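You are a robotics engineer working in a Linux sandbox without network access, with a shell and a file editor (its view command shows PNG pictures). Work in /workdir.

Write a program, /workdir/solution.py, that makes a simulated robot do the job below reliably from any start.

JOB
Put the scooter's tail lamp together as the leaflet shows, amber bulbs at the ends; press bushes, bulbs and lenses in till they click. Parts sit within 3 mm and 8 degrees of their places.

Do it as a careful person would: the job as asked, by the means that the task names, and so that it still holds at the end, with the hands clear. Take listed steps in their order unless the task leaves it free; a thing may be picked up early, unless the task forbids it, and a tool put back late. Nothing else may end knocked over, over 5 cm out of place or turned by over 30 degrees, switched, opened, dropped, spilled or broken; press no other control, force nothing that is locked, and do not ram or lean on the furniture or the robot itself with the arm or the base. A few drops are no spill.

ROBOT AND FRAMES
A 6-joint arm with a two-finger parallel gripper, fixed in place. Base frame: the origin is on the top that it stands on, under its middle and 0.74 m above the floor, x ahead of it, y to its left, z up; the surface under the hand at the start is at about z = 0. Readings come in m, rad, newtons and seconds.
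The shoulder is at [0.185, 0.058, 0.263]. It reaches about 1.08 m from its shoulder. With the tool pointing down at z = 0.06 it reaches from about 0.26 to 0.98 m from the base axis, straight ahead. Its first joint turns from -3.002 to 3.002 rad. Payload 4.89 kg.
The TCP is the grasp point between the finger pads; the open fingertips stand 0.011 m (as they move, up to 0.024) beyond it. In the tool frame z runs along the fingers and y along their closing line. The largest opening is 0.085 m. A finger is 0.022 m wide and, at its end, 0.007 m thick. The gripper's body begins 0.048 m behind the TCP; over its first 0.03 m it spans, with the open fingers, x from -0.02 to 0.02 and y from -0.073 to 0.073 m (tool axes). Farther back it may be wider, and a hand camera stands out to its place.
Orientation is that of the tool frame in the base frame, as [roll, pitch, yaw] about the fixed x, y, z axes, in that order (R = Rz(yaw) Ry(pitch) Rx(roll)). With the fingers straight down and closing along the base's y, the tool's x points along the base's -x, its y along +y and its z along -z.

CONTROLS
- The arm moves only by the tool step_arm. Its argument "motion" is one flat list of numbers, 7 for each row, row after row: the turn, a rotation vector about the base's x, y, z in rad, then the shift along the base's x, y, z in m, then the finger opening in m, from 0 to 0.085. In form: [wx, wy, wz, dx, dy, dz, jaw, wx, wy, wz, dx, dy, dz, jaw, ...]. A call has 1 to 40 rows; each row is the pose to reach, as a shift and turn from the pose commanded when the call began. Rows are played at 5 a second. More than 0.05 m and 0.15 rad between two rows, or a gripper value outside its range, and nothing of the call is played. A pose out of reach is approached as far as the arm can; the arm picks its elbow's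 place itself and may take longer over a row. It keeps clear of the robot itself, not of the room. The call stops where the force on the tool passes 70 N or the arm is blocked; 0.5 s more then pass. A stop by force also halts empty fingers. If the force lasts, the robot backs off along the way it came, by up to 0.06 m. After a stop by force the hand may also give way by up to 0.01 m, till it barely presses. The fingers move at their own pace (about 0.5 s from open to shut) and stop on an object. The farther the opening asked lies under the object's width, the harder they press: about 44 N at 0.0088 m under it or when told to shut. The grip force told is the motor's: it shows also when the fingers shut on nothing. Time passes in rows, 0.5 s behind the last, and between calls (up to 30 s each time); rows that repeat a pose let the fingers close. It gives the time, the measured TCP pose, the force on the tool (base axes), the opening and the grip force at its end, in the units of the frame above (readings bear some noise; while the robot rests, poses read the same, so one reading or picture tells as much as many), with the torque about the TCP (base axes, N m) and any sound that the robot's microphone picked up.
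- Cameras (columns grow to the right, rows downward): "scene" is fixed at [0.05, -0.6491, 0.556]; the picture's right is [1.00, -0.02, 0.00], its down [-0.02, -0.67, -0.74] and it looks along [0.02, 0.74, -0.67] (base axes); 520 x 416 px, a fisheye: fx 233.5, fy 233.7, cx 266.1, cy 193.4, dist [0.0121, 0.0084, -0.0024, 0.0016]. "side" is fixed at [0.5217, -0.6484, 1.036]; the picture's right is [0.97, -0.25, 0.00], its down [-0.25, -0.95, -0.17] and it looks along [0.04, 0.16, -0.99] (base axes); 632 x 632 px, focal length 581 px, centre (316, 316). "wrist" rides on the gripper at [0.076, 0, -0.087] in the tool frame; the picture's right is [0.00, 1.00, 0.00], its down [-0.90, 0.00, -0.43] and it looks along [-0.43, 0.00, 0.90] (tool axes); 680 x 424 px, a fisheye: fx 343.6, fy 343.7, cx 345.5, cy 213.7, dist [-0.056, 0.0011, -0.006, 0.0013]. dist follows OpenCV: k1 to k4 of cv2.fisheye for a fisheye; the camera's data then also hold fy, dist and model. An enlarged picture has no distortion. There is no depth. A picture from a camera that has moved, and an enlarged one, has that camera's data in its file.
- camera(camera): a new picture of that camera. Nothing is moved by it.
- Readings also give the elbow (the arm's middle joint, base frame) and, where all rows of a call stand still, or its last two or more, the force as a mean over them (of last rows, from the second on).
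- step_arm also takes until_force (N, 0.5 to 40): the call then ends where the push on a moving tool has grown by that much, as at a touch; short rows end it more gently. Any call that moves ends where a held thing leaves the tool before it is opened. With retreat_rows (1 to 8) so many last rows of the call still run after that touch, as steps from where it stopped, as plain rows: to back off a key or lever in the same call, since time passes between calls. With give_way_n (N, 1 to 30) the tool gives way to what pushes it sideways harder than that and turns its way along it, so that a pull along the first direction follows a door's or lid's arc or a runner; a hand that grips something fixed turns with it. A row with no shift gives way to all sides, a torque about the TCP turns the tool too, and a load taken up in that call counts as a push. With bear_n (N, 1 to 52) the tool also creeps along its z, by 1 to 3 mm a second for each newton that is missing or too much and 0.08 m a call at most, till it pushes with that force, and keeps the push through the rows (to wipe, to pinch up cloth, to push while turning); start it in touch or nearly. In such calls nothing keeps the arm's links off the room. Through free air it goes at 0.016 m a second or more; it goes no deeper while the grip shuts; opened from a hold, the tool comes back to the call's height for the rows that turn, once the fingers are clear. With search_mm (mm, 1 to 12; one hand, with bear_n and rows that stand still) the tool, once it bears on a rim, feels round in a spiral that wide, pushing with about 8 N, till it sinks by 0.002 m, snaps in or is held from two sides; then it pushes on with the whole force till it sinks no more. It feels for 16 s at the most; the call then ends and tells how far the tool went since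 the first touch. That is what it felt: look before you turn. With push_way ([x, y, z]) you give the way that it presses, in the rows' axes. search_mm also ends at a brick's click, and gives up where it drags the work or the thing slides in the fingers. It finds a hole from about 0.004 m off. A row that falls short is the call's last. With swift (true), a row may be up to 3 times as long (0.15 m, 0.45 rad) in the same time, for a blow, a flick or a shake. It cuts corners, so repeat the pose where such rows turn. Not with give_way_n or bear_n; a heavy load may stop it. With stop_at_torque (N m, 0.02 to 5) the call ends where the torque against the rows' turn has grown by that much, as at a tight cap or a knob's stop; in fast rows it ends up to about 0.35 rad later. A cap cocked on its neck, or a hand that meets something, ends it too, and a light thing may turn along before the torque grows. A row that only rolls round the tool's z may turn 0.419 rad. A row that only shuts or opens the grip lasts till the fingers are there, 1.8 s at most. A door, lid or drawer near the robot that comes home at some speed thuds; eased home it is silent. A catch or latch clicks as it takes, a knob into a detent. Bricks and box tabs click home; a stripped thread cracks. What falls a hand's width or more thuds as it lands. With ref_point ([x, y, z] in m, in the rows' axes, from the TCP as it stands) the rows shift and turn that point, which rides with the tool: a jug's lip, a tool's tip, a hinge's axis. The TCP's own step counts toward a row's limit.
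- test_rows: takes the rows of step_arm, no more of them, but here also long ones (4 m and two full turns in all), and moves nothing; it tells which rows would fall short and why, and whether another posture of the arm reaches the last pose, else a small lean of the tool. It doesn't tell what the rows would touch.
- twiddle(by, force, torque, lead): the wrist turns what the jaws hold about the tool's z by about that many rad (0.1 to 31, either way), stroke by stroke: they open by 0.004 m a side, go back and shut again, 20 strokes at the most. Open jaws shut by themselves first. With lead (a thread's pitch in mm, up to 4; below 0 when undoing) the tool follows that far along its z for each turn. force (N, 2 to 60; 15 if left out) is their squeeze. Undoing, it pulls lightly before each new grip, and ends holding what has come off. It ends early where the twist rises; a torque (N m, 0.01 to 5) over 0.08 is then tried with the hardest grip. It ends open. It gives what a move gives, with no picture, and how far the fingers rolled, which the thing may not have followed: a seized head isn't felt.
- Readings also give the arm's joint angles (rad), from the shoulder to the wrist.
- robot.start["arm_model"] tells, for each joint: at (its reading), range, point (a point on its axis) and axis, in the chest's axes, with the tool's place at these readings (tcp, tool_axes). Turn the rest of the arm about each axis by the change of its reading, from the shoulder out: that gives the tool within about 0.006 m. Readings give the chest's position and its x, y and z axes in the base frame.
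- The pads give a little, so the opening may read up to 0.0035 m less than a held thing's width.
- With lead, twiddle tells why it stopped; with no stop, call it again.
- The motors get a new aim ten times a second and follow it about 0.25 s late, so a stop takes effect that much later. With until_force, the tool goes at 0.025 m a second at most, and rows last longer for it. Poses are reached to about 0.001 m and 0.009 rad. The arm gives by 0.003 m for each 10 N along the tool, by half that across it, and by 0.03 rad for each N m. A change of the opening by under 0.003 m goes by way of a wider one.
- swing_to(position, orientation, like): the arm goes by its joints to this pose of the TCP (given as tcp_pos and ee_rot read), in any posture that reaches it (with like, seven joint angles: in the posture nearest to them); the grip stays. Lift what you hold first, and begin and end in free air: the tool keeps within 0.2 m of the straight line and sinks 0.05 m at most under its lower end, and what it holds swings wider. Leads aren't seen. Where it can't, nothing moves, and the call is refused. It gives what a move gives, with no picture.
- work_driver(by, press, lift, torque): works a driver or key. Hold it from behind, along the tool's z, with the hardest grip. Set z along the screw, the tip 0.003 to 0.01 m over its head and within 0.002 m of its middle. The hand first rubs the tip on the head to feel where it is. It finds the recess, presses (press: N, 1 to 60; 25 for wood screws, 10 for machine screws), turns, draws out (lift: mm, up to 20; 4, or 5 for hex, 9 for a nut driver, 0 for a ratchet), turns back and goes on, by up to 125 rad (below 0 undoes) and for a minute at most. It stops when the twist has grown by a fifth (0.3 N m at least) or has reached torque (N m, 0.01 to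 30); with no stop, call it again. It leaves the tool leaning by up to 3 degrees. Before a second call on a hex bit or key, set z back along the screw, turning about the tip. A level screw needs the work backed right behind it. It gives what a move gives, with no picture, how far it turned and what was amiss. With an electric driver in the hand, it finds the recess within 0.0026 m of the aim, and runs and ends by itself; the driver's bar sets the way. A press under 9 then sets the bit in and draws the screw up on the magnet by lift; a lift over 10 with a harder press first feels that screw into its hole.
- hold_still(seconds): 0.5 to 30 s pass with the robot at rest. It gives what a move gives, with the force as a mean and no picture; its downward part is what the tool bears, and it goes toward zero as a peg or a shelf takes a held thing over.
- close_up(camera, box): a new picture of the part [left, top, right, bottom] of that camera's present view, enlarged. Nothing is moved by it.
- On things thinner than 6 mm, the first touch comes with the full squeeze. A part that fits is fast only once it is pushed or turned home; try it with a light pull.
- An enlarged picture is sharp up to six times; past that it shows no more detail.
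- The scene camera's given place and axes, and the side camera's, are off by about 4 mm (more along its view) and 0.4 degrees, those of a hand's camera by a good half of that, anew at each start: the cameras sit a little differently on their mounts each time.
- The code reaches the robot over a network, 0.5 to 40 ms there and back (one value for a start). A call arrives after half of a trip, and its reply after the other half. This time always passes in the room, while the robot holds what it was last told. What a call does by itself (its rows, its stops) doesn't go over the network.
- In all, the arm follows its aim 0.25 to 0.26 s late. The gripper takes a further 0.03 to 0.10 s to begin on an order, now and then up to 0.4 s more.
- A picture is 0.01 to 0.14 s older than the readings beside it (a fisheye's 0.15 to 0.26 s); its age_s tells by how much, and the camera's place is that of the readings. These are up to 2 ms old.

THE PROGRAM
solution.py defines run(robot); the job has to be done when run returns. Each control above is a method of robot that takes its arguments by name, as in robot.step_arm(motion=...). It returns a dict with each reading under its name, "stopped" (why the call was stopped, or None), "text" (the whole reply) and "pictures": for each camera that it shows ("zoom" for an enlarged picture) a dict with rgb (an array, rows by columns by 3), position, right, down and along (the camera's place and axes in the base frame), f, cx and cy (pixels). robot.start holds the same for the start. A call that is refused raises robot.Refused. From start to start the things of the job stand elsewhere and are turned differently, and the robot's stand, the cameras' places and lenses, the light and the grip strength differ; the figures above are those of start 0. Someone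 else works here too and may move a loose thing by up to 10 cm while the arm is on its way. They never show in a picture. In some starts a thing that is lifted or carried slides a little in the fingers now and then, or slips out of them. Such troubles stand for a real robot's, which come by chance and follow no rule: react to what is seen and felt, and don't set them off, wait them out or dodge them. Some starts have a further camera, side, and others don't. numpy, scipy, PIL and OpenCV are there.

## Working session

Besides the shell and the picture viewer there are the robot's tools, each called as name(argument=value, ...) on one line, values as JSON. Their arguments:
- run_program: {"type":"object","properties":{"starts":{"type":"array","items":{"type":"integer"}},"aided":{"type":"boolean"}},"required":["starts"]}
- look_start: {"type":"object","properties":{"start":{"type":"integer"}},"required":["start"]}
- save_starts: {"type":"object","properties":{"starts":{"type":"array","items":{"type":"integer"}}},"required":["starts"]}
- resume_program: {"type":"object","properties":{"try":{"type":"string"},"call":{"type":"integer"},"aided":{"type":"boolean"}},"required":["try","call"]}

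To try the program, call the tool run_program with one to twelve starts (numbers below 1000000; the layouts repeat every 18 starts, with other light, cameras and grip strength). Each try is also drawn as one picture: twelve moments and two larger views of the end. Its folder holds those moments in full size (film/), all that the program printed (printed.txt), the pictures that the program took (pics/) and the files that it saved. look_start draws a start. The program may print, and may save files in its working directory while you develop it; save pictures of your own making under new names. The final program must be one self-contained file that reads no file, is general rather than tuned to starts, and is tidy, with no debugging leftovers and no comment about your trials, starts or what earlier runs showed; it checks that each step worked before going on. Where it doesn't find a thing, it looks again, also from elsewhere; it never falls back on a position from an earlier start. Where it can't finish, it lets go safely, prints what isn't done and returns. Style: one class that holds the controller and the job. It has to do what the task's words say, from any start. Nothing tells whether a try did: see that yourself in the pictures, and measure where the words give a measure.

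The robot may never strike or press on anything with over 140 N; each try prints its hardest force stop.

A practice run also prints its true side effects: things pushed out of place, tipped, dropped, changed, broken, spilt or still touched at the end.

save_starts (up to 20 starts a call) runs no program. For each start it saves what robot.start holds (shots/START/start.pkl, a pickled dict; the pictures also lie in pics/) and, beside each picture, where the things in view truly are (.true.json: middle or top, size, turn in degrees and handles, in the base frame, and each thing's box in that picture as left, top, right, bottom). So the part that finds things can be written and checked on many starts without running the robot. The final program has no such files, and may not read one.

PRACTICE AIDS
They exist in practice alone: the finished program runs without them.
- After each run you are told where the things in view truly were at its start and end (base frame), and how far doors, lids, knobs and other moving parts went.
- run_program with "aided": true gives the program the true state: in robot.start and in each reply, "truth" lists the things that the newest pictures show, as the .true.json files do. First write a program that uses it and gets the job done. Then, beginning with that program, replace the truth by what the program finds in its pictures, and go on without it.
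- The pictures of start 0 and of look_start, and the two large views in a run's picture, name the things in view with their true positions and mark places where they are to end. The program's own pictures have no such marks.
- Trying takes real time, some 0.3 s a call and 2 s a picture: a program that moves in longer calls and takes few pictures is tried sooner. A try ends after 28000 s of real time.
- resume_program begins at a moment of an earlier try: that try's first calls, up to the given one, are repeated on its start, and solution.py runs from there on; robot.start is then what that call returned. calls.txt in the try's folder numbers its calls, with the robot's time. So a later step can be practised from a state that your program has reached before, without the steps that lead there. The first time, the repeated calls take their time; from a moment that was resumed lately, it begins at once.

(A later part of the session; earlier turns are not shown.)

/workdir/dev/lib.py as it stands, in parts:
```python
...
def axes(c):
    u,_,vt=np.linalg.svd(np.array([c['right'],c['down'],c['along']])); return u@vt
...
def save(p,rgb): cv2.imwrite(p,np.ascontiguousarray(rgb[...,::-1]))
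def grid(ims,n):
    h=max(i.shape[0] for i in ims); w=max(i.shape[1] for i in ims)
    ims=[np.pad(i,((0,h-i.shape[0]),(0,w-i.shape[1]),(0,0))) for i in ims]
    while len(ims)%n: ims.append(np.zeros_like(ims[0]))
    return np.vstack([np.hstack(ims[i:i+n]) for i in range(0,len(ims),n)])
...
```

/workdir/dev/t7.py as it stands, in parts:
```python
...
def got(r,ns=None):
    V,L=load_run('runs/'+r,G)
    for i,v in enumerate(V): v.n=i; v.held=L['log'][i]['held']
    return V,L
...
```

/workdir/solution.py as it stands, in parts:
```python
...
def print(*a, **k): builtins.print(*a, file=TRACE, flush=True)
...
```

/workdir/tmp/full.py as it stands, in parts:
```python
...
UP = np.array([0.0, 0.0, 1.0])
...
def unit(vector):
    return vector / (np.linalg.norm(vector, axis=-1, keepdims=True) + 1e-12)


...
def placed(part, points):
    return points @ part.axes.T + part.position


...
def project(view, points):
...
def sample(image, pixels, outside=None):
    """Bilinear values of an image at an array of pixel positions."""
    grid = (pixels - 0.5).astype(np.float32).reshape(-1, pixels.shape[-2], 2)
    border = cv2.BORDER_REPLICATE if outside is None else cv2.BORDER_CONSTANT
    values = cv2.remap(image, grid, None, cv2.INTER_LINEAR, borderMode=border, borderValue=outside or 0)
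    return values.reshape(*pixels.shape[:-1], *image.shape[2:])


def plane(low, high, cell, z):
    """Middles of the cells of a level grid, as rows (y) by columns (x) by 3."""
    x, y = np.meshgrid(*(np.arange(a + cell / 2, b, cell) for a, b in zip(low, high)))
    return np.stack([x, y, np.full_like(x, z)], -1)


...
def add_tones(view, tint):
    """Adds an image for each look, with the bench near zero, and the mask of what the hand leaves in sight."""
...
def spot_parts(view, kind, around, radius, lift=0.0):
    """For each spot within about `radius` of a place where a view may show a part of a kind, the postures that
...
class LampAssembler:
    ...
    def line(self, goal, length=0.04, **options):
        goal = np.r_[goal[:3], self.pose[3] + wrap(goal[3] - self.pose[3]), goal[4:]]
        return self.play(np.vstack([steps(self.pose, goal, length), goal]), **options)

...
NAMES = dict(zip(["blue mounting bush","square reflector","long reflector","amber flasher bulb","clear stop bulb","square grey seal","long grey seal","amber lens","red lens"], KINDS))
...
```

View /workdir/tmp/a.png

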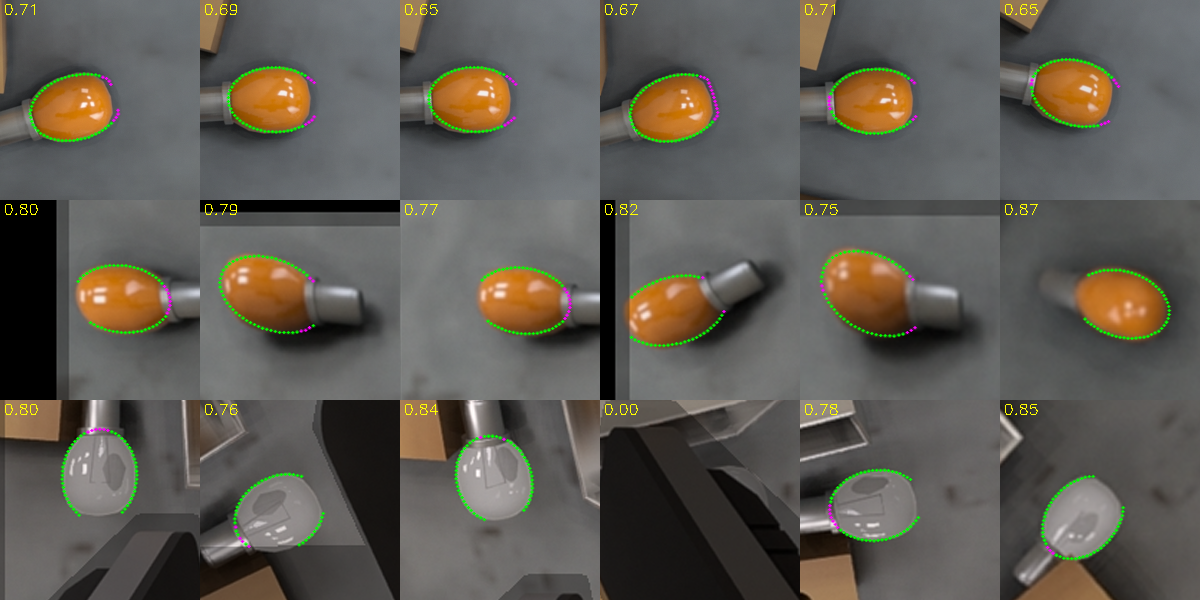

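```bash
cd /workdir; cat > dev/t16.py <<'E'
import sys; sys.path.insert(0,'dev')
from t7 import *
I=[]
for r,ns in (('024_start15',(101,104)),('024_start3',(110,)),('024_start0',(86,87,111))):
    V,L=got(r)
    for n in ns:
        v=add_tones(V[n],L['tint']); t=[t for t in v.truth if 'bulb' in t['name'] and 'block' not in t['name'] and t['tilt']>60][0]
        k=NAMES[t['name']]; p=spot_parts(v,k,t['p'],.02)[0][0]
        a=unit(p.axes[:,2]*[1,1,0]); 
        c=placed(p,UP*.0232)
        if np.dot(c-t['p'],a)<0: a=-a
        a=unit((c-t['p'])*[1,1,0])*.0+a
        ax=a*np.sin(np.radians(t['tilt']))+UP*np.cos(np.radians(t['tilt'])); side=unit(np.cross(ax,t['p']-v.position))
        g=plane((-.005,-.012),(.038,.012),.0001,0)
        P=t['p']+ax*(g[...,:1]-.0165)+side*g[...,1:2]
        im=sample(v.rgb,project(v,P)).clip(0,255).astype(np.uint8).copy()
        for z in range(0,36,5): cv2.line(im,(50+z*10,0),(50+z*10,240),(0,255,0),1)
        for y in (-9,-4.5,0,4.5,9): cv2.line(im,(0,int(120+y*10)),(430,int(120+y*10)),(0,120,255),1)
        I.append(im); print(t)
save('tmp/a.png',grid(I,3))
E
python3 dev/t16.py | cut -c1-250
```

```text
{'name': 'amber flasher bulb', 'centre': [0.523, -0.349, 0.008], 'size': [0.017, 0.017, 0.033], 'yaw': 66.0, 'tilt': 91, 'foot_top_z': [-0.003, 0.018], 'p': array([-0.1 , -0.08,  0.01]), 'a': np.float64(1.9380578587572816)}
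{'name': 'amber flasher bulb', 'centre': [0.523, -0.349, 0.008], 'size': [0.017, 0.017, 0.033], 'yaw': 66.0, 'tilt': 91, 'foot_top_z': [-0.003, 0.018], 'p': array([-0.1 , -0.08,  0.01]), 'a': np.float64(1.9380578587572816)}
{'name': 'amber flasher bulb', 'centre': [0.475, -0.284, 0.007], 'size': [0.017, 0.017, 0.033], 'yaw': 140.0, 'tilt': 79, 'foot_top_z': [-0.007, 0.022], 'p': array([-0.13, -0.11,  0.01]), 'a': np.float64(3.2318869190104804)}
{'name': 'clear stop bulb', 'centre': [0.604, -0.468, 0.008], 'size': [0.017, 0.017, 0.033], 'yaw': 39.0, 'tilt': 84, 'foot_top_z': [-0.006, 0.021], 'p': array([ 0.09, -0.1 ,  0.01]), 'a': np.float64(1.4715773942450392)}
{'name': 'clear stop bulb', 'centre': [0.604, -0.468, 0.008], 'size': [0.017, 0.017, 0.033], 'yaw': 39.0, 'tilt': 84, 'foot_top_z': [-0.006, 0.021], 'p': array([ 0.09, -0.1 ,  0.01]), 'a': np.float64(1.4715773942450392)}
{'name': 'clear stop bulb', 'centre': [0.604, -0.468, 0.008], 'size': [0.017, 0.017, 0.033], 'yaw': 39.0, 'tilt': 84, 'foot_top_z': [-0.006, 0.021], 'p': array([ 0.09, -0.1 ,  0.01]), 'a': np.float64(1.4715773942450392)}
```

View /workdir/tmp/a.png

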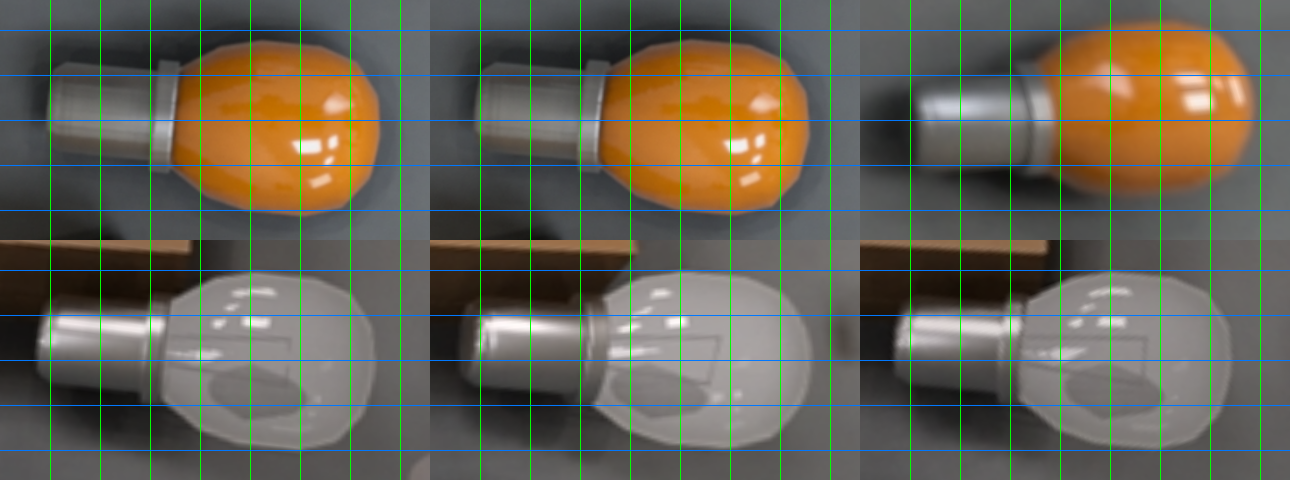

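```bash
cd /workdir; ls; ls dev src; wc -l src/*; cat dev/build.sh; cat src/00_head.py src/10_geometry.py src/15_kinds.py
```

```text
dev
pics
runs
shots
solution.py
src
start0
tmp
dev:
base_explore.py
build.sh
cal3.npy
collect_run.py
data.py
debug.py
dist.py
drop.py
hous0.json
hous0.py
lib.py
meas1.py
meas2.py
meas3.py
off.py
old.py
proto1.py
proto2.py
proto3.py
proto4.py
sheet.py
short.sh
t1.py
t10.py
t11.py
t12.py
t13.py
t14.py
t15.py
t16.py
t2.py
t3.py
t4.py
t5.py
t6.py
t7.py
t8.py
t9.py
tr.sh
x1.py
x2.py
x3.py

src:
00_head.py
10_geometry.py
15_kinds.py
20_camera.py
30_lamp.py
40_parts.py
50_bench.py
60_job.py
   22 src/00_head.py
  104 src/10_geometry.py
  141 src/15_kinds.py
   68 src/20_camera.py
   96 src/30_lamp.py
  230 src/40_parts.py
   85 src/50_bench.py
  723 src/60_job.py
 1469 total
#!/bin/bash
# dev/build.sh final | debug [extra file]
cd /workdir
if [ "$1" = final ]; then cat src/*.py | grep -v '#D$' > solution.py
else
  cat src/*.py dev/debug.py $2 > tmp/full.py
  # debug output goes to a file, so that the tool's reply stays short
  sed -e 's/^import itertools$/import itertools, builtins\nTRACE = open("trace.txt", "w")\ndef print(*a, **k): builtins.print(*a, file=TRACE, flush=True)/' -e "s/file=__import__('sys').stdout/file=TRACE/" tmp/full.py > solution.py
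fi
python3 -c "import ast;ast.parse(open('solution.py').read())"; wc -l solution.py
"""Puts a scooter's tail lamp together: bushes, reflectors, bulbs, seals and lenses, in the leaflet's order.

All looking is done with the wrist camera. Once the lamp is found, everything is reckoned in the lamp's
frame: the origin is on the bench under its middle, x runs along it and y points to its lugs.
Lengths are in metres, angles in radians, forces in newtons.
"""
import itertools
from contextlib import suppress
from types import SimpleNamespace as Record

import cv2
import numpy as np
from scipy.optimize import least_squares
from scipy.spatial.transform import Rotation

# The housing, in the lamp's frame.
SOCKETS, SOCKET_TOP, SOCKET_BORE, SOCKET_WIDTH = (-0.081, -0.02, 0.02, 0.081), 0.034, 0.0092, 0.0147
LUGS, LUG_Y, LUG_TOP = (-0.062, 0.062), 0.047, 0.023
COLLAR_TOP = 0.04
WIDEST = 0.085


# ---------------------------------------------------------------- geometry

UP = np.array([0.0, 0.0, 1.0])
DOWNWARD = np.diag([-1.0, 1.0, -1.0])


def wrap(angle, period=2 * np.pi):
    return (angle + period / 2) % period - period / 2


def unit(vector):
    return vector / (np.linalg.norm(vector, axis=-1, keepdims=True) + 1e-12)


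def about_z(angle):
    c, s = np.cos(angle), np.sin(angle)
    return np.array([[c, -s, 0.0], [s, c, 0.0], [0.0, 0.0, 1.0]])


def about_y(angle):
    c, s = np.cos(angle), np.sin(angle)
    return np.array([[c, 0.0, s], [0.0, 1.0, 0.0], [-s, 0.0, c]])


def turn(rotvec):
    return Rotation.from_rotvec(rotvec).as_matrix()


def turn_between(first, second):
    return Rotation.from_matrix(second @ first.T).as_rotvec()


def tool_axes(poses):
    """A pose is x, y, z, heading, lean and roll. The camera faces the heading; a lean tips the fingers that way too."""
    matrices = Rotation.from_euler("ZYX", np.reshape(poses, (-1, 6))[:, 3:] * [1, -1, 1]).as_matrix() @ DOWNWARD
    return matrices.reshape(*np.shape(poses)[:-1], 3, 3)


def pose_of(position, axes):
    x, y, z = (axes @ DOWNWARD).T
    return np.r_[position, np.arctan2(x[1], x[0]), np.arcsin(x[2].clip(-1, 1)), np.arctan2(y[2], z[2])]


def in_tool_frames(poses, points):
    """Where points that ride with the tool are at each of several poses."""
    return points @ tool_axes(poses).transpose(0, 2, 1) + poses[:, None, :3]


def raised(poses, height):
    return poses + np.array([0, 0, height, 0, 0, 0])


def steps(start, end, length, angle=0.135):
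    """Poses along a straight move, the start left out."""
    way = end - start
    count = int(np.ceil(max(np.linalg.norm(way[:3]) / length, np.linalg.norm(way[3:]) / angle, 1)))
    return start + way * np.arange(1, count + 1)[:, None] / count


def steps_through(bends, length, angle):
    return np.vstack([steps(start, end, length, angle) for start, end in zip(bends, bends[1:])])


def ranked(options, costs, usable):
    return options[usable][np.argsort(costs[usable])]


def ring(radius, z, count=32):
    angles = np.arange(count) * 2 * np.pi / count
    return np.stack([radius * np.cos(angles), radius * np.sin(angles), np.full(count, z)], -1)


def corners(length, width, z):
    return np.array([[x * length / 2, y * width / 2, z] for x, y in ((1, 1), (-1, 1), (-1, -1), (1, -1))])


def along_edges(points):
    """The points of a loop, with more put between them."""
    return np.concatenate([points + (np.roll(points, 1, 0) - points) * share for share in (0, 0.25, 0.5, 0.75)])


def fingertip(opening):
    """How far the fingertips stand beyond the TCP; they swing on parallel links."""
    return np.sqrt(0.0575 ** 2 - (opening / 2 - 0.0057) ** 2) - 0.033


def finger_points(opening):
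    """Points on the outside of the finger at +y, in the tool frame."""
    sections = ((0.0, 0.011, 0.0075), (0.008, 0.011, 0.0075), (0.016, 0.011, 0.009), (0.026, 0.011, 0.012),
                (0.036, 0.0135, 0.016), (0.045, 0.0195, 0.031), (0.057, 0.0195, 0.033))
    return np.array([[x * half, opening / 2 + y * thick, fingertip(opening) - back]
                     for back, half, thick in sections for x in (-1, -0.33, 0.33, 1) for y in (0, 1)])


def hand_balls(opening):
    """The fingers and the rest of the hand as balls (x, y, z, radius) in the tool frame."""
    balls = [(x, side * y, z, 0) for x, y, z in finger_points(opening) for side in (-1, 1)]
    balls += [(0, 0, z, 0.045) for z in np.arange(-0.095, -0.2, -0.025)] + [(0, 0, -0.242, 0.066)]
    balls += [(x, y, z, 0.012) for x in (-0.008, 0.008) for y in (-0.063, 0.063) for z in (-0.055, -0.072, -0.088)]
    balls += [(-0.054, y, z, 0.008) for y in (-0.017, 0, 0.017) for z in (-0.082, -0.1, -0.12)]
    balls += [(x, y, z, 0.009) for y in (-0.011, 0.011) for x, z in ((0.075, -0.084), (0.095, -0.094), (0.086, -0.115))]
    return np.array(balls)


# ---------------------------------------------------------------- the parts
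# A part is a kind with a position (the middle of its foot) and axes. A kind's pieces are convex clouds of
# points as the camera sees them; with a `line` (a half width) it shows as a bright rim instead of a patch.

def lathe(*profile):
    return np.concatenate([ring(radius, z, 24) for radius, z in profile])


def bush():
    head = lathe((0.009, 0.0086), (0.009, 0.0172), (0.0085, 0.0177))
    return Record(name="blue bush", family="bush", look="blue", size=(0.017, 0.017, 0.018), line=None,
                  pieces=[head, lathe((0.0049, 0), (0.0049, 0.0086))], seats=[(x, LUG_Y, 0.015) for x in LUGS])


def reflector(name, length, places):
    return Record(name=name, family="reflector", look="pale", size=(length, 0.047, 0.024), line=0.0008,
                  pieces=[corners(length - 0.0013, 0.0457, 0.024)], seats=[(x, 0, 0.02) for x in places])


def bulb(name, look, radius, places):
    glass = lathe(*[(radius * np.sin(a), 0.0232 + 0.0124 * np.cos(a)) for a in np.linspace(0.2, 2.5, 9)])
    return Record(name=name, family="bulb", look=look, size=(0.017, 0.017, 0.033), line=None,
                  pieces=[glass, lathe((0.0045, 0), (0.0045, 0.012))], seats=[(x, 0, 0.0235) for x in places])


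def seal(name, length, places):
    return Record(name=name, family="seal", look="pale", size=(length, 0.059, 0.003), line=0.0015,
                  pieces=[corners(length - 0.0028, 0.0562, 0.0033)], seats=[(x, 0, 0.034) for x in places])


def lens(name, look, length, places):
    sections = [corners(length - inset - a, 0.058 - inset - b, z) for a, b in ((0, 0.003), (0.003, 0))
                for inset, z in ((0.0006, 0), (0.0006, 0.0242), (0.0028, 0.027))]
    return Record(name=name, family="lens", look=look, size=(length, 0.058, 0.027), line=None,
                  pieces=[np.concatenate(sections)], seats=[(x, 0, 0.037) for x in places])


ENDS = (SOCKETS[0], SOCKETS[-1])
KINDS = [bush(),
         reflector("square reflector", 0.047, ENDS), reflector("long reflector", 0.083, [0]),
         bulb("amber bulb", "amber", 0.0085, ENDS), bulb("clear bulb", "pale", 0.0089, SOCKETS[1:3]),
         seal("square seal", 0.059, ENDS), seal("long seal", 0.095, [0]),
         lens("amber lens", "amber", 0.058, ENDS), lens("red lens", "red", 0.094, [0])]


# For each family: the height on the part that the pads take, how far the tips reach past that, how far the fingers
# are told to close under its width, the heights of its foot while it is looked at over its seat and on first
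# touching that, the push, and whether it clicks.
HANDLING = {family: Record(**dict(zip(("height", "depth", "squeeze", "hover", "rim", "push", "clicks"), values)))
            for family, values in {"bush": (0.013, 0.0033, 0.006, 0.035, LUG_TOP, 10, True),
                                   "reflector": (0.022, 0.003, 0.005, 0.056, SOCKET_TOP, 8, False),
                                   "bulb": (0.023, 0.005, 0.005, 0.056, SOCKET_TOP, 8, True),
                                   "seal": (0.0015, 0.0045, 0.004, 0.07, COLLAR_TOP, 6, False),
                                   "lens": (0.016, 0.006, 0.008, 0.07, COLLAR_TOP, 12, True)}.items()}

# How far from upright a round part lies once it has fallen over.
LYING = {"bush": (np.pi / 2, 1.08), "bulb": (1.39,)}
LEANS = [0] + [sign * lean for lean in (0.2, 0.35, 0.5, 0.62, 0.7, 0.785, 0.9) for sign in (1, -1)]


def is_round(kind):
    return kind.family in ("bush", "bulb")


def is_upright(part):
    return part.axes[2, 2] > 0.97


def placed(part, points):
    return points @ part.axes.T + part.position


def middle_of(part):
    return placed(part, UP * part.kind.size[2] / 2)


def moved(part, change):
    """The part shifted by change[:3] and turned about its middle by change[3:]."""
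    spin, middle = turn(change[3:]), middle_of(part)
    return Record(**{**vars(part), "position": middle + change[:3] + spin @ (part.position - middle), "axes": spin @ part.axes})


def body_of(part):
    """Points that enclose a part."""
    length, width, height = part.kind.size
    if is_round(part.kind):
        return placed(part, np.concatenate(part.kind.pieces).clip(None, height))
    return placed(part, np.concatenate([corners(length, width, 0), corners(length, width, height)]))


def is_on_bench(part):
    return body_of(part)[:, 2].min() < 0.003


def is_home(part, ideal):
    askew = turn_between(ideal.axes, part.axes)
    askew[2] = 0 if is_round(part.kind) else wrap(askew[2], np.pi / 2 if part.kind.size[0] == part.kind.size[1] else np.pi)
    return np.linalg.norm(middle_of(part) - middle_of(ideal)) < 0.0021 and np.linalg.norm(askew) < 0.045


def seen_from(pose, part):
    """A part's place in the tool frame."""
    axes = tool_axes(pose)
    return Record(kind=part.kind, position=(part.position - pose[:3]) @ axes, axes=axes.T @ part.axes)


def carried_at(pose, held):
    """Where a part that is given in the tool frame is with the tool at a pose."""
    axes = tool_axes(pose)
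    return Record(kind=held.kind, position=pose[:3] + axes @ held.position, axes=axes @ held.axes)


def squared_up(held):
    """The same part in the tool frame, with its y along the fingers' closing line as far as its symmetry allows."""
    z = held.axes[:, 2]
    ways = [np.array([0, 1, 0]) - z[1] * z] if is_round(held.kind) else [*held.axes.T[:2], *-held.axes.T[:2]]
    y = unit(max(ways, key=lambda way: way[1]))
    return Record(kind=held.kind, position=held.position, axes=np.stack([np.cross(y, z), y, z], -1))


def pose_holding(held, position, heading, tilt=0.0):
    """The tool's pose that has a held part's foot at a position, tilted toward the heading."""
    axes = about_z(heading) @ about_y(tilt) @ held.axes.T
    return pose_of(position - axes @ held.position, axes)


def resting_pose(held):
    """The cost of setting a held part down, and the tool's pose for doing so at the origin. The part is stood
    upright if the hand allows; else a round one is laid on its side, or tipped far enough to fall there."""
    lying = LYING.get(held.kind.family, ())[:1]
    balls = hand_balls(held.kind.size[1])
    options = []
    for tilt in [0] + [sign * (angle + more) for angle in lying for more in (0, 0.3) for sign in (1, -1)]:
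        pose = pose_holding(held, np.zeros(3), 0.0, tilt)
        pose[2] -= body_of(carried_at(pose, held))[:, 2].min()
        drop = max(0.0008 - (in_tool_frames(pose[None], balls[:, :3])[0, :, 2] - balls[:, 3]).min(), 0)
        if drop <= (0.006 if tilt or held.kind.family == "seal" else 0.0005) and abs(wrap(pose[3])) < 1 and abs(pose[4]) < 1:
            options.append((3 * abs(tilt) + 500 * drop + abs(pose[4]), raised(pose, drop)))
    return min(options, key=lambda option: option[0], default=(np.inf, None))
```

```bash
cd /workdir; cat src/20_camera.py src/30_lamp.py
```

```text
# ---------------------------------------------------------------- pictures
# A view is a picture with its camera: position, axes (rows right, down, along), f and centre.

def project(view, points):
    local = (points - view.position) @ view.axes.T
    if view.dist is None:
        scale = 1 / np.maximum(local[..., 2], 1e-3)
    else:
        radius = np.hypot(local[..., 0], local[..., 1]) + 1e-12
        angle = np.arctan2(radius, local[..., 2])
        bent = np.minimum(angle, 1.3) ** 2
        scale = angle * np.polyval([*view.dist[::-1], 1.0], bent) / radius
    return local[..., :2] * scale[..., None] * view.f + view.centre


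def remounted(view, error):
    """The view with its camera shifted and turned, both along the camera's own axes."""
    return Record(**{**vars(view), "position": view.position + error[:3] @ view.axes,
                     "axes": turn(error[3:6]).T @ view.axes})


def sample(image, pixels, outside=None):
    """Bilinear values of an image at an array of pixel positions."""
    grid = (pixels - 0.5).astype(np.float32).reshape(-1, pixels.shape[-2], 2)
    border = cv2.BORDER_REPLICATE if outside is None else cv2.BORDER_CONSTANT
    values = cv2.remap(image, grid, None, cv2.INTER_LINEAR, borderMode=border, borderValue=outside or 0)
    return values.reshape(*pixels.shape[:-1], *image.shape[2:])


def plane(low, high, cell, z):
    """Middles of the cells of a level grid, as rows (y) by columns (x) by 3."""
    x, y = np.meshgrid(*(np.arange(a + cell / 2, b, cell) for a, b in zip(low, high)))
    return np.stack([x, y, np.full_like(x, z)], -1)


def blur(image, sigma):
    return cv2.GaussianBlur(image, (0, 0), sigma)


def disc(radius):
    return cv2.getStructuringElement(cv2.MORPH_ELLIPSE, (2 * int(radius) + 1,) * 2)


def peaks(score, spacing, least):
    """Rows and columns of the local maxima above `least`, best first."""
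    rows, columns = np.nonzero((score >= cv2.dilate(score, np.ones((spacing, spacing), np.uint8))) & (score > least))
    order = np.argsort(-score[rows, columns])
    return rows[order], columns[order]


def find_edges(image, pixels, normals, reach, ridge=None):
    """Near each pixel, the spot along its normal where the image falls most steeply (or, given a
    ridge's half width in pixels, where a bright line lies). Gives the spots and their contrasts."""
    flank, half = 10, round(4 * (ridge or 0))
    if ridge:
        kernel = np.r_[np.full(flank, -0.5 / flank), np.full(2 * half + 1, 1 / (2 * half + 1)), np.full(flank, -0.5 / flank)]
    else:
        kernel = np.r_[np.ones(flank), 0, -np.ones(flank)] / flank
    count = int(4 * reach) + 1 + half + flank
    offsets = np.arange(-count, count + 1) / 4
    contrast = cv2.filter2D(sample(image, pixels[:, None] + offsets[:, None] * normals[:, None]), -1, kernel[None])
    is_peak = contrast >= cv2.dilate(contrast, np.ones((1, 3), np.uint8))
    rated = np.where(is_peak & (abs(offsets) <= reach), contrast * np.exp(-0.5 * (offsets / reach) ** 2), 0)
    best, rows = rated.argmax(1), np.arange(len(pixels))
    found = rated[rows, best] > 0
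    return pixels + (offsets[best] * found)[:, None] * normals, contrast[rows, best] * found


# ---------------------------------------------------------------- finding the lamp

def brassiness(view):
    return (view.rgb[..., 0] + view.rgb[..., 1]) / 2 - view.rgb[..., 2]


def socket_rings(view, low, high, cell):
    """Places in the plane of the sockets' rims where a brass ring stands out from black, with their scores."""
    grid = plane(low, high, cell, SOCKET_TOP)
    pixels = project(view, grid)
    brass = sample(brassiness(view) / (view.rgb.mean(-1) + 60), pixels, outside=0.0)
    size = int(0.014 / cell)
    radius = np.hypot(*np.mgrid[-size:size + 1, -size:size + 1]) * cell
    rim = (abs(radius - 0.006) < 0.0013).astype(np.float32)
    around = (abs(radius - 0.0115) < 0.002).astype(np.float32)
    bore = (radius < 0.003).astype(np.float32)
    score = cv2.filter2D(brass, -1, rim / rim.sum() - 0.75 * around / around.sum() - 0.25 * bore / bore.sum())
    rows, columns = peaks(score, int(0.02 / cell) | 1, 0.04)
    return grid[rows, columns][:80], score[rows, columns][:80]


def lamp_candidates(view, low, high, cell):
    """Rows of four rings spaced like the sockets in a black housing, as (score, middle, yaw), best first."""
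    rings, scores = socket_rings(view, low, high, cell)
    light = view.rgb.mean(-1)
    floor = np.array([[x, y, SOCKET_TOP] for x in (-0.097, -0.065, -0.035, 0, 0.035, 0.065, 0.097) for y in (-0.016, 0.016)])
    found = []
    for i, j in itertools.combinations(range(len(rings)), 2):
        span = rings[j] - rings[i]
        if abs(np.linalg.norm(span) - 2 * SOCKETS[-1]) > 0.008:
            continue
        middle, yaw = (rings[i] + rings[j]) / 2, np.arctan2(span[1], span[0])
        misses = np.array([np.linalg.norm(rings - middle - x * unit(span), axis=1) for x in SOCKETS])
        darkness = np.median(sample(light, project(view, floor @ about_z(yaw).T + middle * [1, 1, 0])))
        if misses.min(1).max() < 0.005 and darkness < 0.75 * np.median(light[light > 15]):
            found.append((scores[misses.argmin(1)].min(), middle * [1, 1, 0], yaw))
    return sorted(found, key=lambda candidate: -candidate[0])


def facing_lugs(view, middle, yaw):
    """Of the two ways along the lamp, the one that has the black lugs on its left."""
    spots = np.concatenate([ring(0.008, LUG_TOP, 12) + [x, LUG_Y, 0] for x in LUGS])

    def brightness(angle):
        return sample(view.rgb[..., 0].copy(), project(view, spots @ about_z(angle).T + middle)).mean()

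    return min((yaw, wrap(yaw + np.pi)), key=brightness)


def calibrate(views, middle, yaw):
    """Fits the lamp's place and the camera's mounting error to the sockets' rims in several views.
    Gives the middle, the yaw, the error and the remaining misfit in pixels."""
    centres = np.array([[x, 0, SOCKET_TOP] for x in SOCKETS])
    spread = np.array([0.003] * 3 + [0.005] * 3 + [1, 1, 0.002, 1])
    state = np.r_[np.zeros(6), middle, yaw]
    prior = state.copy()

    def pixels(view, x, points):
        return project(remounted(view, x), points @ about_z(x[9]).T + x[6:9])

    def solve(misfits):
        return least_squares(lambda x: np.r_[misfits(x), 0.3 * (x - prior) / spread], state,
                             x_scale=0.001, loss="soft_l1", f_scale=0.5).x

    seen = []
    for view in views:
        rings, _ = socket_rings(view, middle[:2] - 0.11, middle[:2] + 0.11, 0.0005)
        for centre in centres:
            misses = np.linalg.norm(rings - about_z(yaw) @ centre - middle, axis=1)
            if len(rings) and misses.min() < 0.012:
                seen.append((view, centre, project(view, rings[misses.argmin()])))
    if len(seen) < 10:
        return middle, yaw, np.zeros(6), np.inf
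    state = solve(lambda x: np.concatenate([pixels(view, x, centre) - pixel for view, centre, pixel in seen]))

    rims = [(centre + ring(radius, 0), way * ring(1, 0)) for centre in centres
            for radius, way in ((SOCKET_BORE / 2, -1), (SOCKET_WIDTH / 2, 1))]
    points, outward = (np.concatenate(column) for column in zip(*rims))
    images = [np.log(blur(view.rgb[..., :2].mean(-1), 0.7) + 30) for view in views]
    for reach in (3.0, 2.0, 2.0):
        edges = []
        for view, image in zip(views, images):
            at = pixels(view, state, points)
            along = unit(pixels(view, state, points + 1e-4 * np.cross(outward, UP)) - at)
            normals = along[:, ::-1] * [1, -1]
            normals *= np.sign(((pixels(view, state, points + 1e-4 * outward) - at) * normals).sum(1))[:, None]
            spots, contrast = find_edges(image, at, normals, reach)
            edges.append((view, spots, normals * np.clip(contrast / 0.25, 0, 1)[:, None]))

        def misfits(x):
            return np.concatenate([((pixels(view, x, points) - spots) * normals).sum(1) for view, spots, normals in edges])

        state = solve(misfits)
    return state[6:9], state[9], state[:6], np.median(abs(misfits(state)))
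```

```bash
cd /workdir; cat src/40_parts.py
```

```text
# ---------------------------------------------------------------- finding parts

# For each look: the contrast of a fair edge, the least by which a part stands out, and its least tone.
LOOKS = {"blue": (0.15, 0.2, 0.4), "amber": (0.12, 0.15, 0.9), "red": (0.15, 0.2, 0.55), "pale": (0.06, 0.04, -0.15)}
ON_BENCH = (0.01, 0.01, 1e-5, 1e-4, 1e-4, 0.3)


def bench_tint(view, middle):
    """The commonest colour around the lamp."""
    colours = sample(blur(view.rgb, 1), project(view, plane(middle[:2] - 0.25, middle[:2] + 0.25, 0.004, 0)), 0.0)
    colours = colours[colours.mean(-1) > 45] + 8
    warmth = np.log(colours[:, 0] / colours[:, 2])
    counts, bounds = np.histogram(warmth, np.arange(-1, 1, 0.02))
    return np.median(colours[abs(warmth - bounds[np.convolve(counts, [1, 2, 1], "same").argmax()] - 0.01) < 0.03], 0)


def add_tones(view, tint):
    """Adds an image for each look, with the bench near zero, and the mask of what the hand leaves in sight."""
    balanced = (blur(view.rgb, 0.7) + 8) / tint
    grey = balanced.mean(-1)
    red, green, blue = cv2.split(balanced / grey[..., None])
    warm, light = red - blue, np.log(grey)
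    like_bench = (abs(warm) < 0.05) & (light > -0.8)
    light -= np.median(light[like_bench]) if like_bench.any() else 0
    view.tones = {"warm": warm, "light": light, "pale": np.maximum(light - 0.5 * abs(warm), -0.5), "blue": -warm,
                  "amber": np.minimum(2.1 * (red - green), 2.6 * (green - blue)), "red": red - 2 * green + blue}
    sight = np.zeros(warm.shape, np.uint8)
    sight[4:-4, 4:-4] = 1
    finger = finger_points(view.opening)
    knuckle = np.concatenate([finger[-24:], corners(0.04, 0.024, -0.055) + [0, 0.063, 0]])
    for piece in (finger[:32], finger[:32] * [1, -1, 1], knuckle, knuckle * [1, -1, 1], corners(0.06, 0.15, -0.05)):
        pixels = project(view, piece @ view.tool.T + view.tcp)
        cv2.fillConvexPoly(sight, cv2.convexHull(np.int32(pixels)), 0)
    view.sight = cv2.erode(sight, disc(4)).astype(np.float32)
    return view


def outline(view, part, count=64):
    """Points of a part's model that show as edges in a view, and their outward normals in the picture."""
    pieces = part.kind.pieces
    pixels = [project(view, placed(part, piece)).astype(np.float32) for piece in pieces]
    hulls = [cv2.convexHull(cloud, returnPoints=False)[:, 0] for cloud in pixels]
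    points, normals = [], []
    for piece, cloud, hull in list(zip(pieces, pixels, hulls))[:1 if part.kind.family == "bulb" else None]:
        loop = np.append(hull, hull[0])
        sides = np.diff(cloud[loop], axis=0)
        lengths = np.r_[0, np.cumsum(np.linalg.norm(sides, axis=1))]
        steps = (np.arange(count) + 0.5) / count * lengths[-1]
        along = np.stack([np.interp(steps, lengths, column) for column in piece[loop].T], -1)
        bare = np.ones(count, bool)
        for other, other_hull in zip(pixels, hulls):
            if other is not cloud:
                bare &= [cv2.pointPolygonTest(other[other_hull], tuple(pixel), True) < -1
                         for pixel in project(view, placed(part, along))]
        points.append(along[bare])
        normals.append(unit(sides[np.searchsorted(lengths, steps) - 1][bare]) @ [[0, -1], [1, 0]])
        count //= 2
    return np.concatenate(points), np.concatenate(normals)


def match_edges(view, part, reach):
    """The part's outline in sight, each point with its normal, the nearest edge and how distinct that is (0 to 1)."""
    points, normals = outline(view, part)
    pixels = project(view, placed(part, points))
    shown = sample(view.sight, pixels[None], 0.0)[0] > 0.5
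    scale = view.f[0] / max((middle_of(part) - view.position) @ view.axes[2], 0.03)
    if shown.sum() < 8:
        return Record(view=view, points=points[:0], normals=normals[:0], spots=pixels[:0], weights=np.zeros(0), scale=scale, share=0.0)
    spots, contrast = find_edges(view.tones[part.kind.look], pixels[shown], normals[shown], max(reach * scale, 1.5),
                                 part.kind.line and part.kind.line * scale)
    weights = np.clip(contrast / LOOKS[part.kind.look][0] - 0.5, 0, 1)
    return Record(view=view, points=points[shown], normals=normals[shown], spots=spots, weights=weights, scale=scale, share=shown.mean())


def edge_gaps(match, part):
    """How far each edge lies from the model, in millimetres."""
    return ((project(match.view, placed(part, match.points)) - match.spots) * match.normals).sum(1) / match.scale * 1000


def fit_part(guess, views, spread, frame=np.eye(3), reaches=(0.004, 0.003, 0.0015, 0.001)):
    """Moves a part's model onto the edges in the views. `spread` tells how far it may be off: three shifts and three
    turns, along the axes of `frame`. Of several views, each may be a little off on its own as well.
    The result has a score: the share of its outline that is borne out."""
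    count = 6 + 2 * len(views) * (len(views) > 1)
    bases = np.zeros((len(views), 6, count))
    bases[..., :6] = np.kron(np.eye(2), frame) * spread
    for i, view in enumerate(views if count > 6 else []):
        bases[i, :3, 6 + 2 * i:8 + 2 * i] = 0.0005 * view.axes[:2].T

    def matched(x, reach):
        return [match_edges(view, moved(guess, basis @ x), reach) for view, basis in zip(views, bases)]

    def gaps(x):
        return [edge_gaps(match, moved(guess, basis @ x)) for match, basis in zip(matches, bases)]

    change = np.zeros(count)
    for reach in reaches:
        matches = matched(change, reach)
        weights, now = np.concatenate([match.weights for match in matches]), np.concatenate(gaps(change))
        slopes = np.stack([(np.concatenate(gaps(change + 0.01 * step)) - now) / 0.01 for step in np.eye(count)], -1)
        step = np.zeros(count)
        for _ in range(5):
            trust = weights / (1 + ((now + slopes @ step) / (250 * reach)) ** 2)
            step = -np.linalg.solve(slopes.T * trust @ slopes + np.eye(count), slopes.T * trust @ now + change)
        change = change + step
    matches = matched(change, 0.001)
    part = moved(guess, bases[0, :, :6] @ change[:6])
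    part.scores = [(match.weights * np.exp(-(gap / (0.5 + 700 / match.scale)) ** 2)).sum() / max(len(gap), 1)
                   for match, gap in zip(matches, gaps(change))]
    part.score, part.share = min(part.scores) - 0.02 * (change[6:] ** 2).sum(), min(match.share for match in matches)
    return part


def from_above(view, tone, grid):
    """A tone of the view at the cells of a level grid, with zero where they are out of sight."""
    pixels = project(view, grid)
    return sample(view.tones[tone], pixels, 0.0) * (sample(view.sight, pixels, 0.0) > 0.5)


def round_spots(image, least):
    """Cells of a millimetre image with a patch about as wide as a bush or a bulb, as (row, column, yaw)."""
    image = blur(image, 1.5)
    score = blur(cv2.erode(image, disc(4)) - cv2.morphologyEx(image, cv2.MORPH_OPEN, np.ones((25, 25), np.uint8)), 2)
    return [(row, column, 0.0) for row, column in zip(*peaks(score, 15, least))][:8]


def oblong_spots(image, kind, least):
    """Cells of a millimetre image where an oblong part's patch or rim shows, as (row, column, yaw)."""
    length, width = (int(1000 * size) for size in kind.size[:2])
    if kind.line:
        length, width = (round(2000 * half) for half in kind.pieces[0][0, :2])
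    best, yaws = np.full(image.shape, -1, np.float32), np.zeros(image.shape, np.float32)
    side = int(np.hypot(*image.shape))
    for degrees in range(0, 90 if length == width else 180, 5):
        warp = cv2.getRotationMatrix2D((image.shape[1] / 2, image.shape[0] / 2), degrees, 1)
        warp[:, 2] += (side - np.array(image.shape[::-1])) / 2
        turned = cv2.warpAffine(image, warp, (side, side))
        if kind.line:
            sides = []
            for axis, span, apart in ((0, length, width), (1, width, length)):
                lines = cv2.blur(turned, (span - 14, 2) if axis == 0 else (2, span - 14))
                lines -= (np.roll(lines, 3, axis) + np.roll(lines, -3, axis)) / 2
                sides += [np.roll(lines, apart // 2, axis), np.roll(lines, -apart // 2, axis)]
            score = np.minimum.reduce(sides)
        else:
            score = 2 * cv2.blur(turned, (length, width)) - 1.6 * cv2.blur(turned, (length + 24, width + 24))
        score = cv2.warpAffine(score, warp, image.shape[::-1], flags=cv2.WARP_INVERSE_MAP | cv2.INTER_LINEAR)
        yaws[score > best] = np.radians(degrees)
        best = np.maximum(best, score)
    return [(row, column, yaws[row, column]) for row, column in zip(*peaks(best, 31, least))][:4]


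def postures(kind, yaw):
    """The ways a part may rest on the bench or in its holder, as (axes, height of its lowest point); upright comes first."""
    ways = [(about_z(yaw), 0.009 if kind.family == "seal" else 0.0)]
    ways += {"bush": [(about_y(np.pi), 0.0)], "bulb": [(np.eye(3), 0.007)],
             "lens": [(about_z(yaw + more), 0.0) for more in (0.3, -0.3, 0.6, -0.6)]}.get(kind.family, [])
    return ways + [(about_z(angle) @ about_y(tilt), 0.0) for tilt in LYING.get(kind.family, ()) for angle in np.arange(8) * np.pi / 4]


def guess_at(kind, view, point, axes, height):
    """A part whose bulk lies on the ray from the camera through a point, its lowest point at a given height."""
    bulk = axes @ kind.pieces[0].mean(0)
    level = height + bulk[2] - body_of(Record(kind=kind, position=np.zeros(3), axes=axes))[:, 2].min()
    on_ray = view.position + (point - view.position) * (level - view.position[2]) / (point[2] - view.position[2])
    return Record(kind=kind, position=on_ray - bulk, axes=axes)


def has_colour(view, part):
    """Whether the inside of a patch-like part has its kind's colour."""
    piece = part.kind.pieces[0]
    pixels = project(view, placed(part, (piece + piece.mean(0)) / 2))[None]
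    tones = {name: np.percentile(sample(tone, pixels), 70) for name, tone in view.tones.items()}
    if part.kind.look == "pale":
        return bool(part.kind.line) or (abs(tones["warm"]) < 0.3 and tones["pale"] > LOOKS["pale"][2])
    return tones[part.kind.look] > LOOKS[part.kind.look][2]


def spot_parts(view, kind, around, radius, lift=0.0):
    """For each spot within about `radius` of a place where a view may show a part of a kind, the postures that
    fit there, best first. The parts are taken to rest `lift` over the bench."""
    height = postures(kind, 0.0)[0][1] + kind.pieces[0][:, 2].mean() + lift
    grid = plane(around[:2] - radius - kind.size[0] * 0.7, around[:2] + radius + kind.size[0] * 0.7, 0.001, height)
    image, (_, least, tone) = from_above(view, kind.look, grid), LOOKS[kind.look]
    if kind.look != "pale":
        image = np.clip(image - tone + 0.3, 0, 0.7)
    found = []
    for row, column, yaw in round_spots(image, least) if is_round(kind) else oblong_spots(image, kind, least):
        fits = []
        for axes, level in postures(kind, yaw):
            fits.append(fit_part(guess_at(kind, view, grid[row, column], axes, level + lift), [view], ON_BENCH))
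            if (fits[0].score < 0.25 and is_round(kind)) or not has_colour(view, fits[0]):
                break
        fits = [part for part in fits if part.score > 0.45 and part.share > 0.6 and has_colour(view, part)]
        found += [sorted(fits, key=merit, reverse=True)] if fits else []
    return found


def merit(part):
    return part.score + 0.05 * is_upright(part)


def locate(kind, views, around, radius, is_taken):
    """The pose of a part near a place that two views agree on, or None."""
    least = 0.6 if kind.family == "lens" else 0.7
    for lift in (0.0, 0.012, 0.024, 0.036, 0.05):
        guesses = [part for view in views for fits in spot_parts(view, kind, around, radius, lift) for part in fits[:5]]
        for tilt in (0.02, 0.3):
            fits = [(fit_part(guess, views, (0.005, 0.005, 0.005, tilt, tilt, 0.2)), middle_of(guess)[2]) for guess in guesses]
            fits = [(merit(part) - 20 * abs(middle_of(part)[2] - height), part) for part, height in fits
                    if part.score > least and body_of(part)[:, 2].min() > -0.003 and not is_taken(part)]
            if fits:
                part = max(fits, key=lambda fit: fit[0])[1]
                lowest = body_of(part)[:, 2].min()
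                if lowest > (0.0025 if is_upright(part) else 0.005):
                    return part
                return fit_part(moved(part, np.r_[0, 0, -lowest, 0, 0, 0]), views, ON_BENCH)
    return None


def along_rest(view, seal):
    """The seal with its x along the wooden rest under it, so that its sides at +y and -y overhang."""
    def wood_under_sides(part):
        strips = np.array([[x, y, 0] for x in (-0.012, 0, 0.012) for y in (-0.0235, 0.0235)])
        return sample(view.tones["warm"], project(view, placed(part, strips))[None]).mean()

    ways = [seal, moved(seal, [0, 0, 0, 0, 0, np.pi / 2])]
    return min(ways, key=wood_under_sides) if seal.kind.size[0] == seal.kind.size[1] else seal
```

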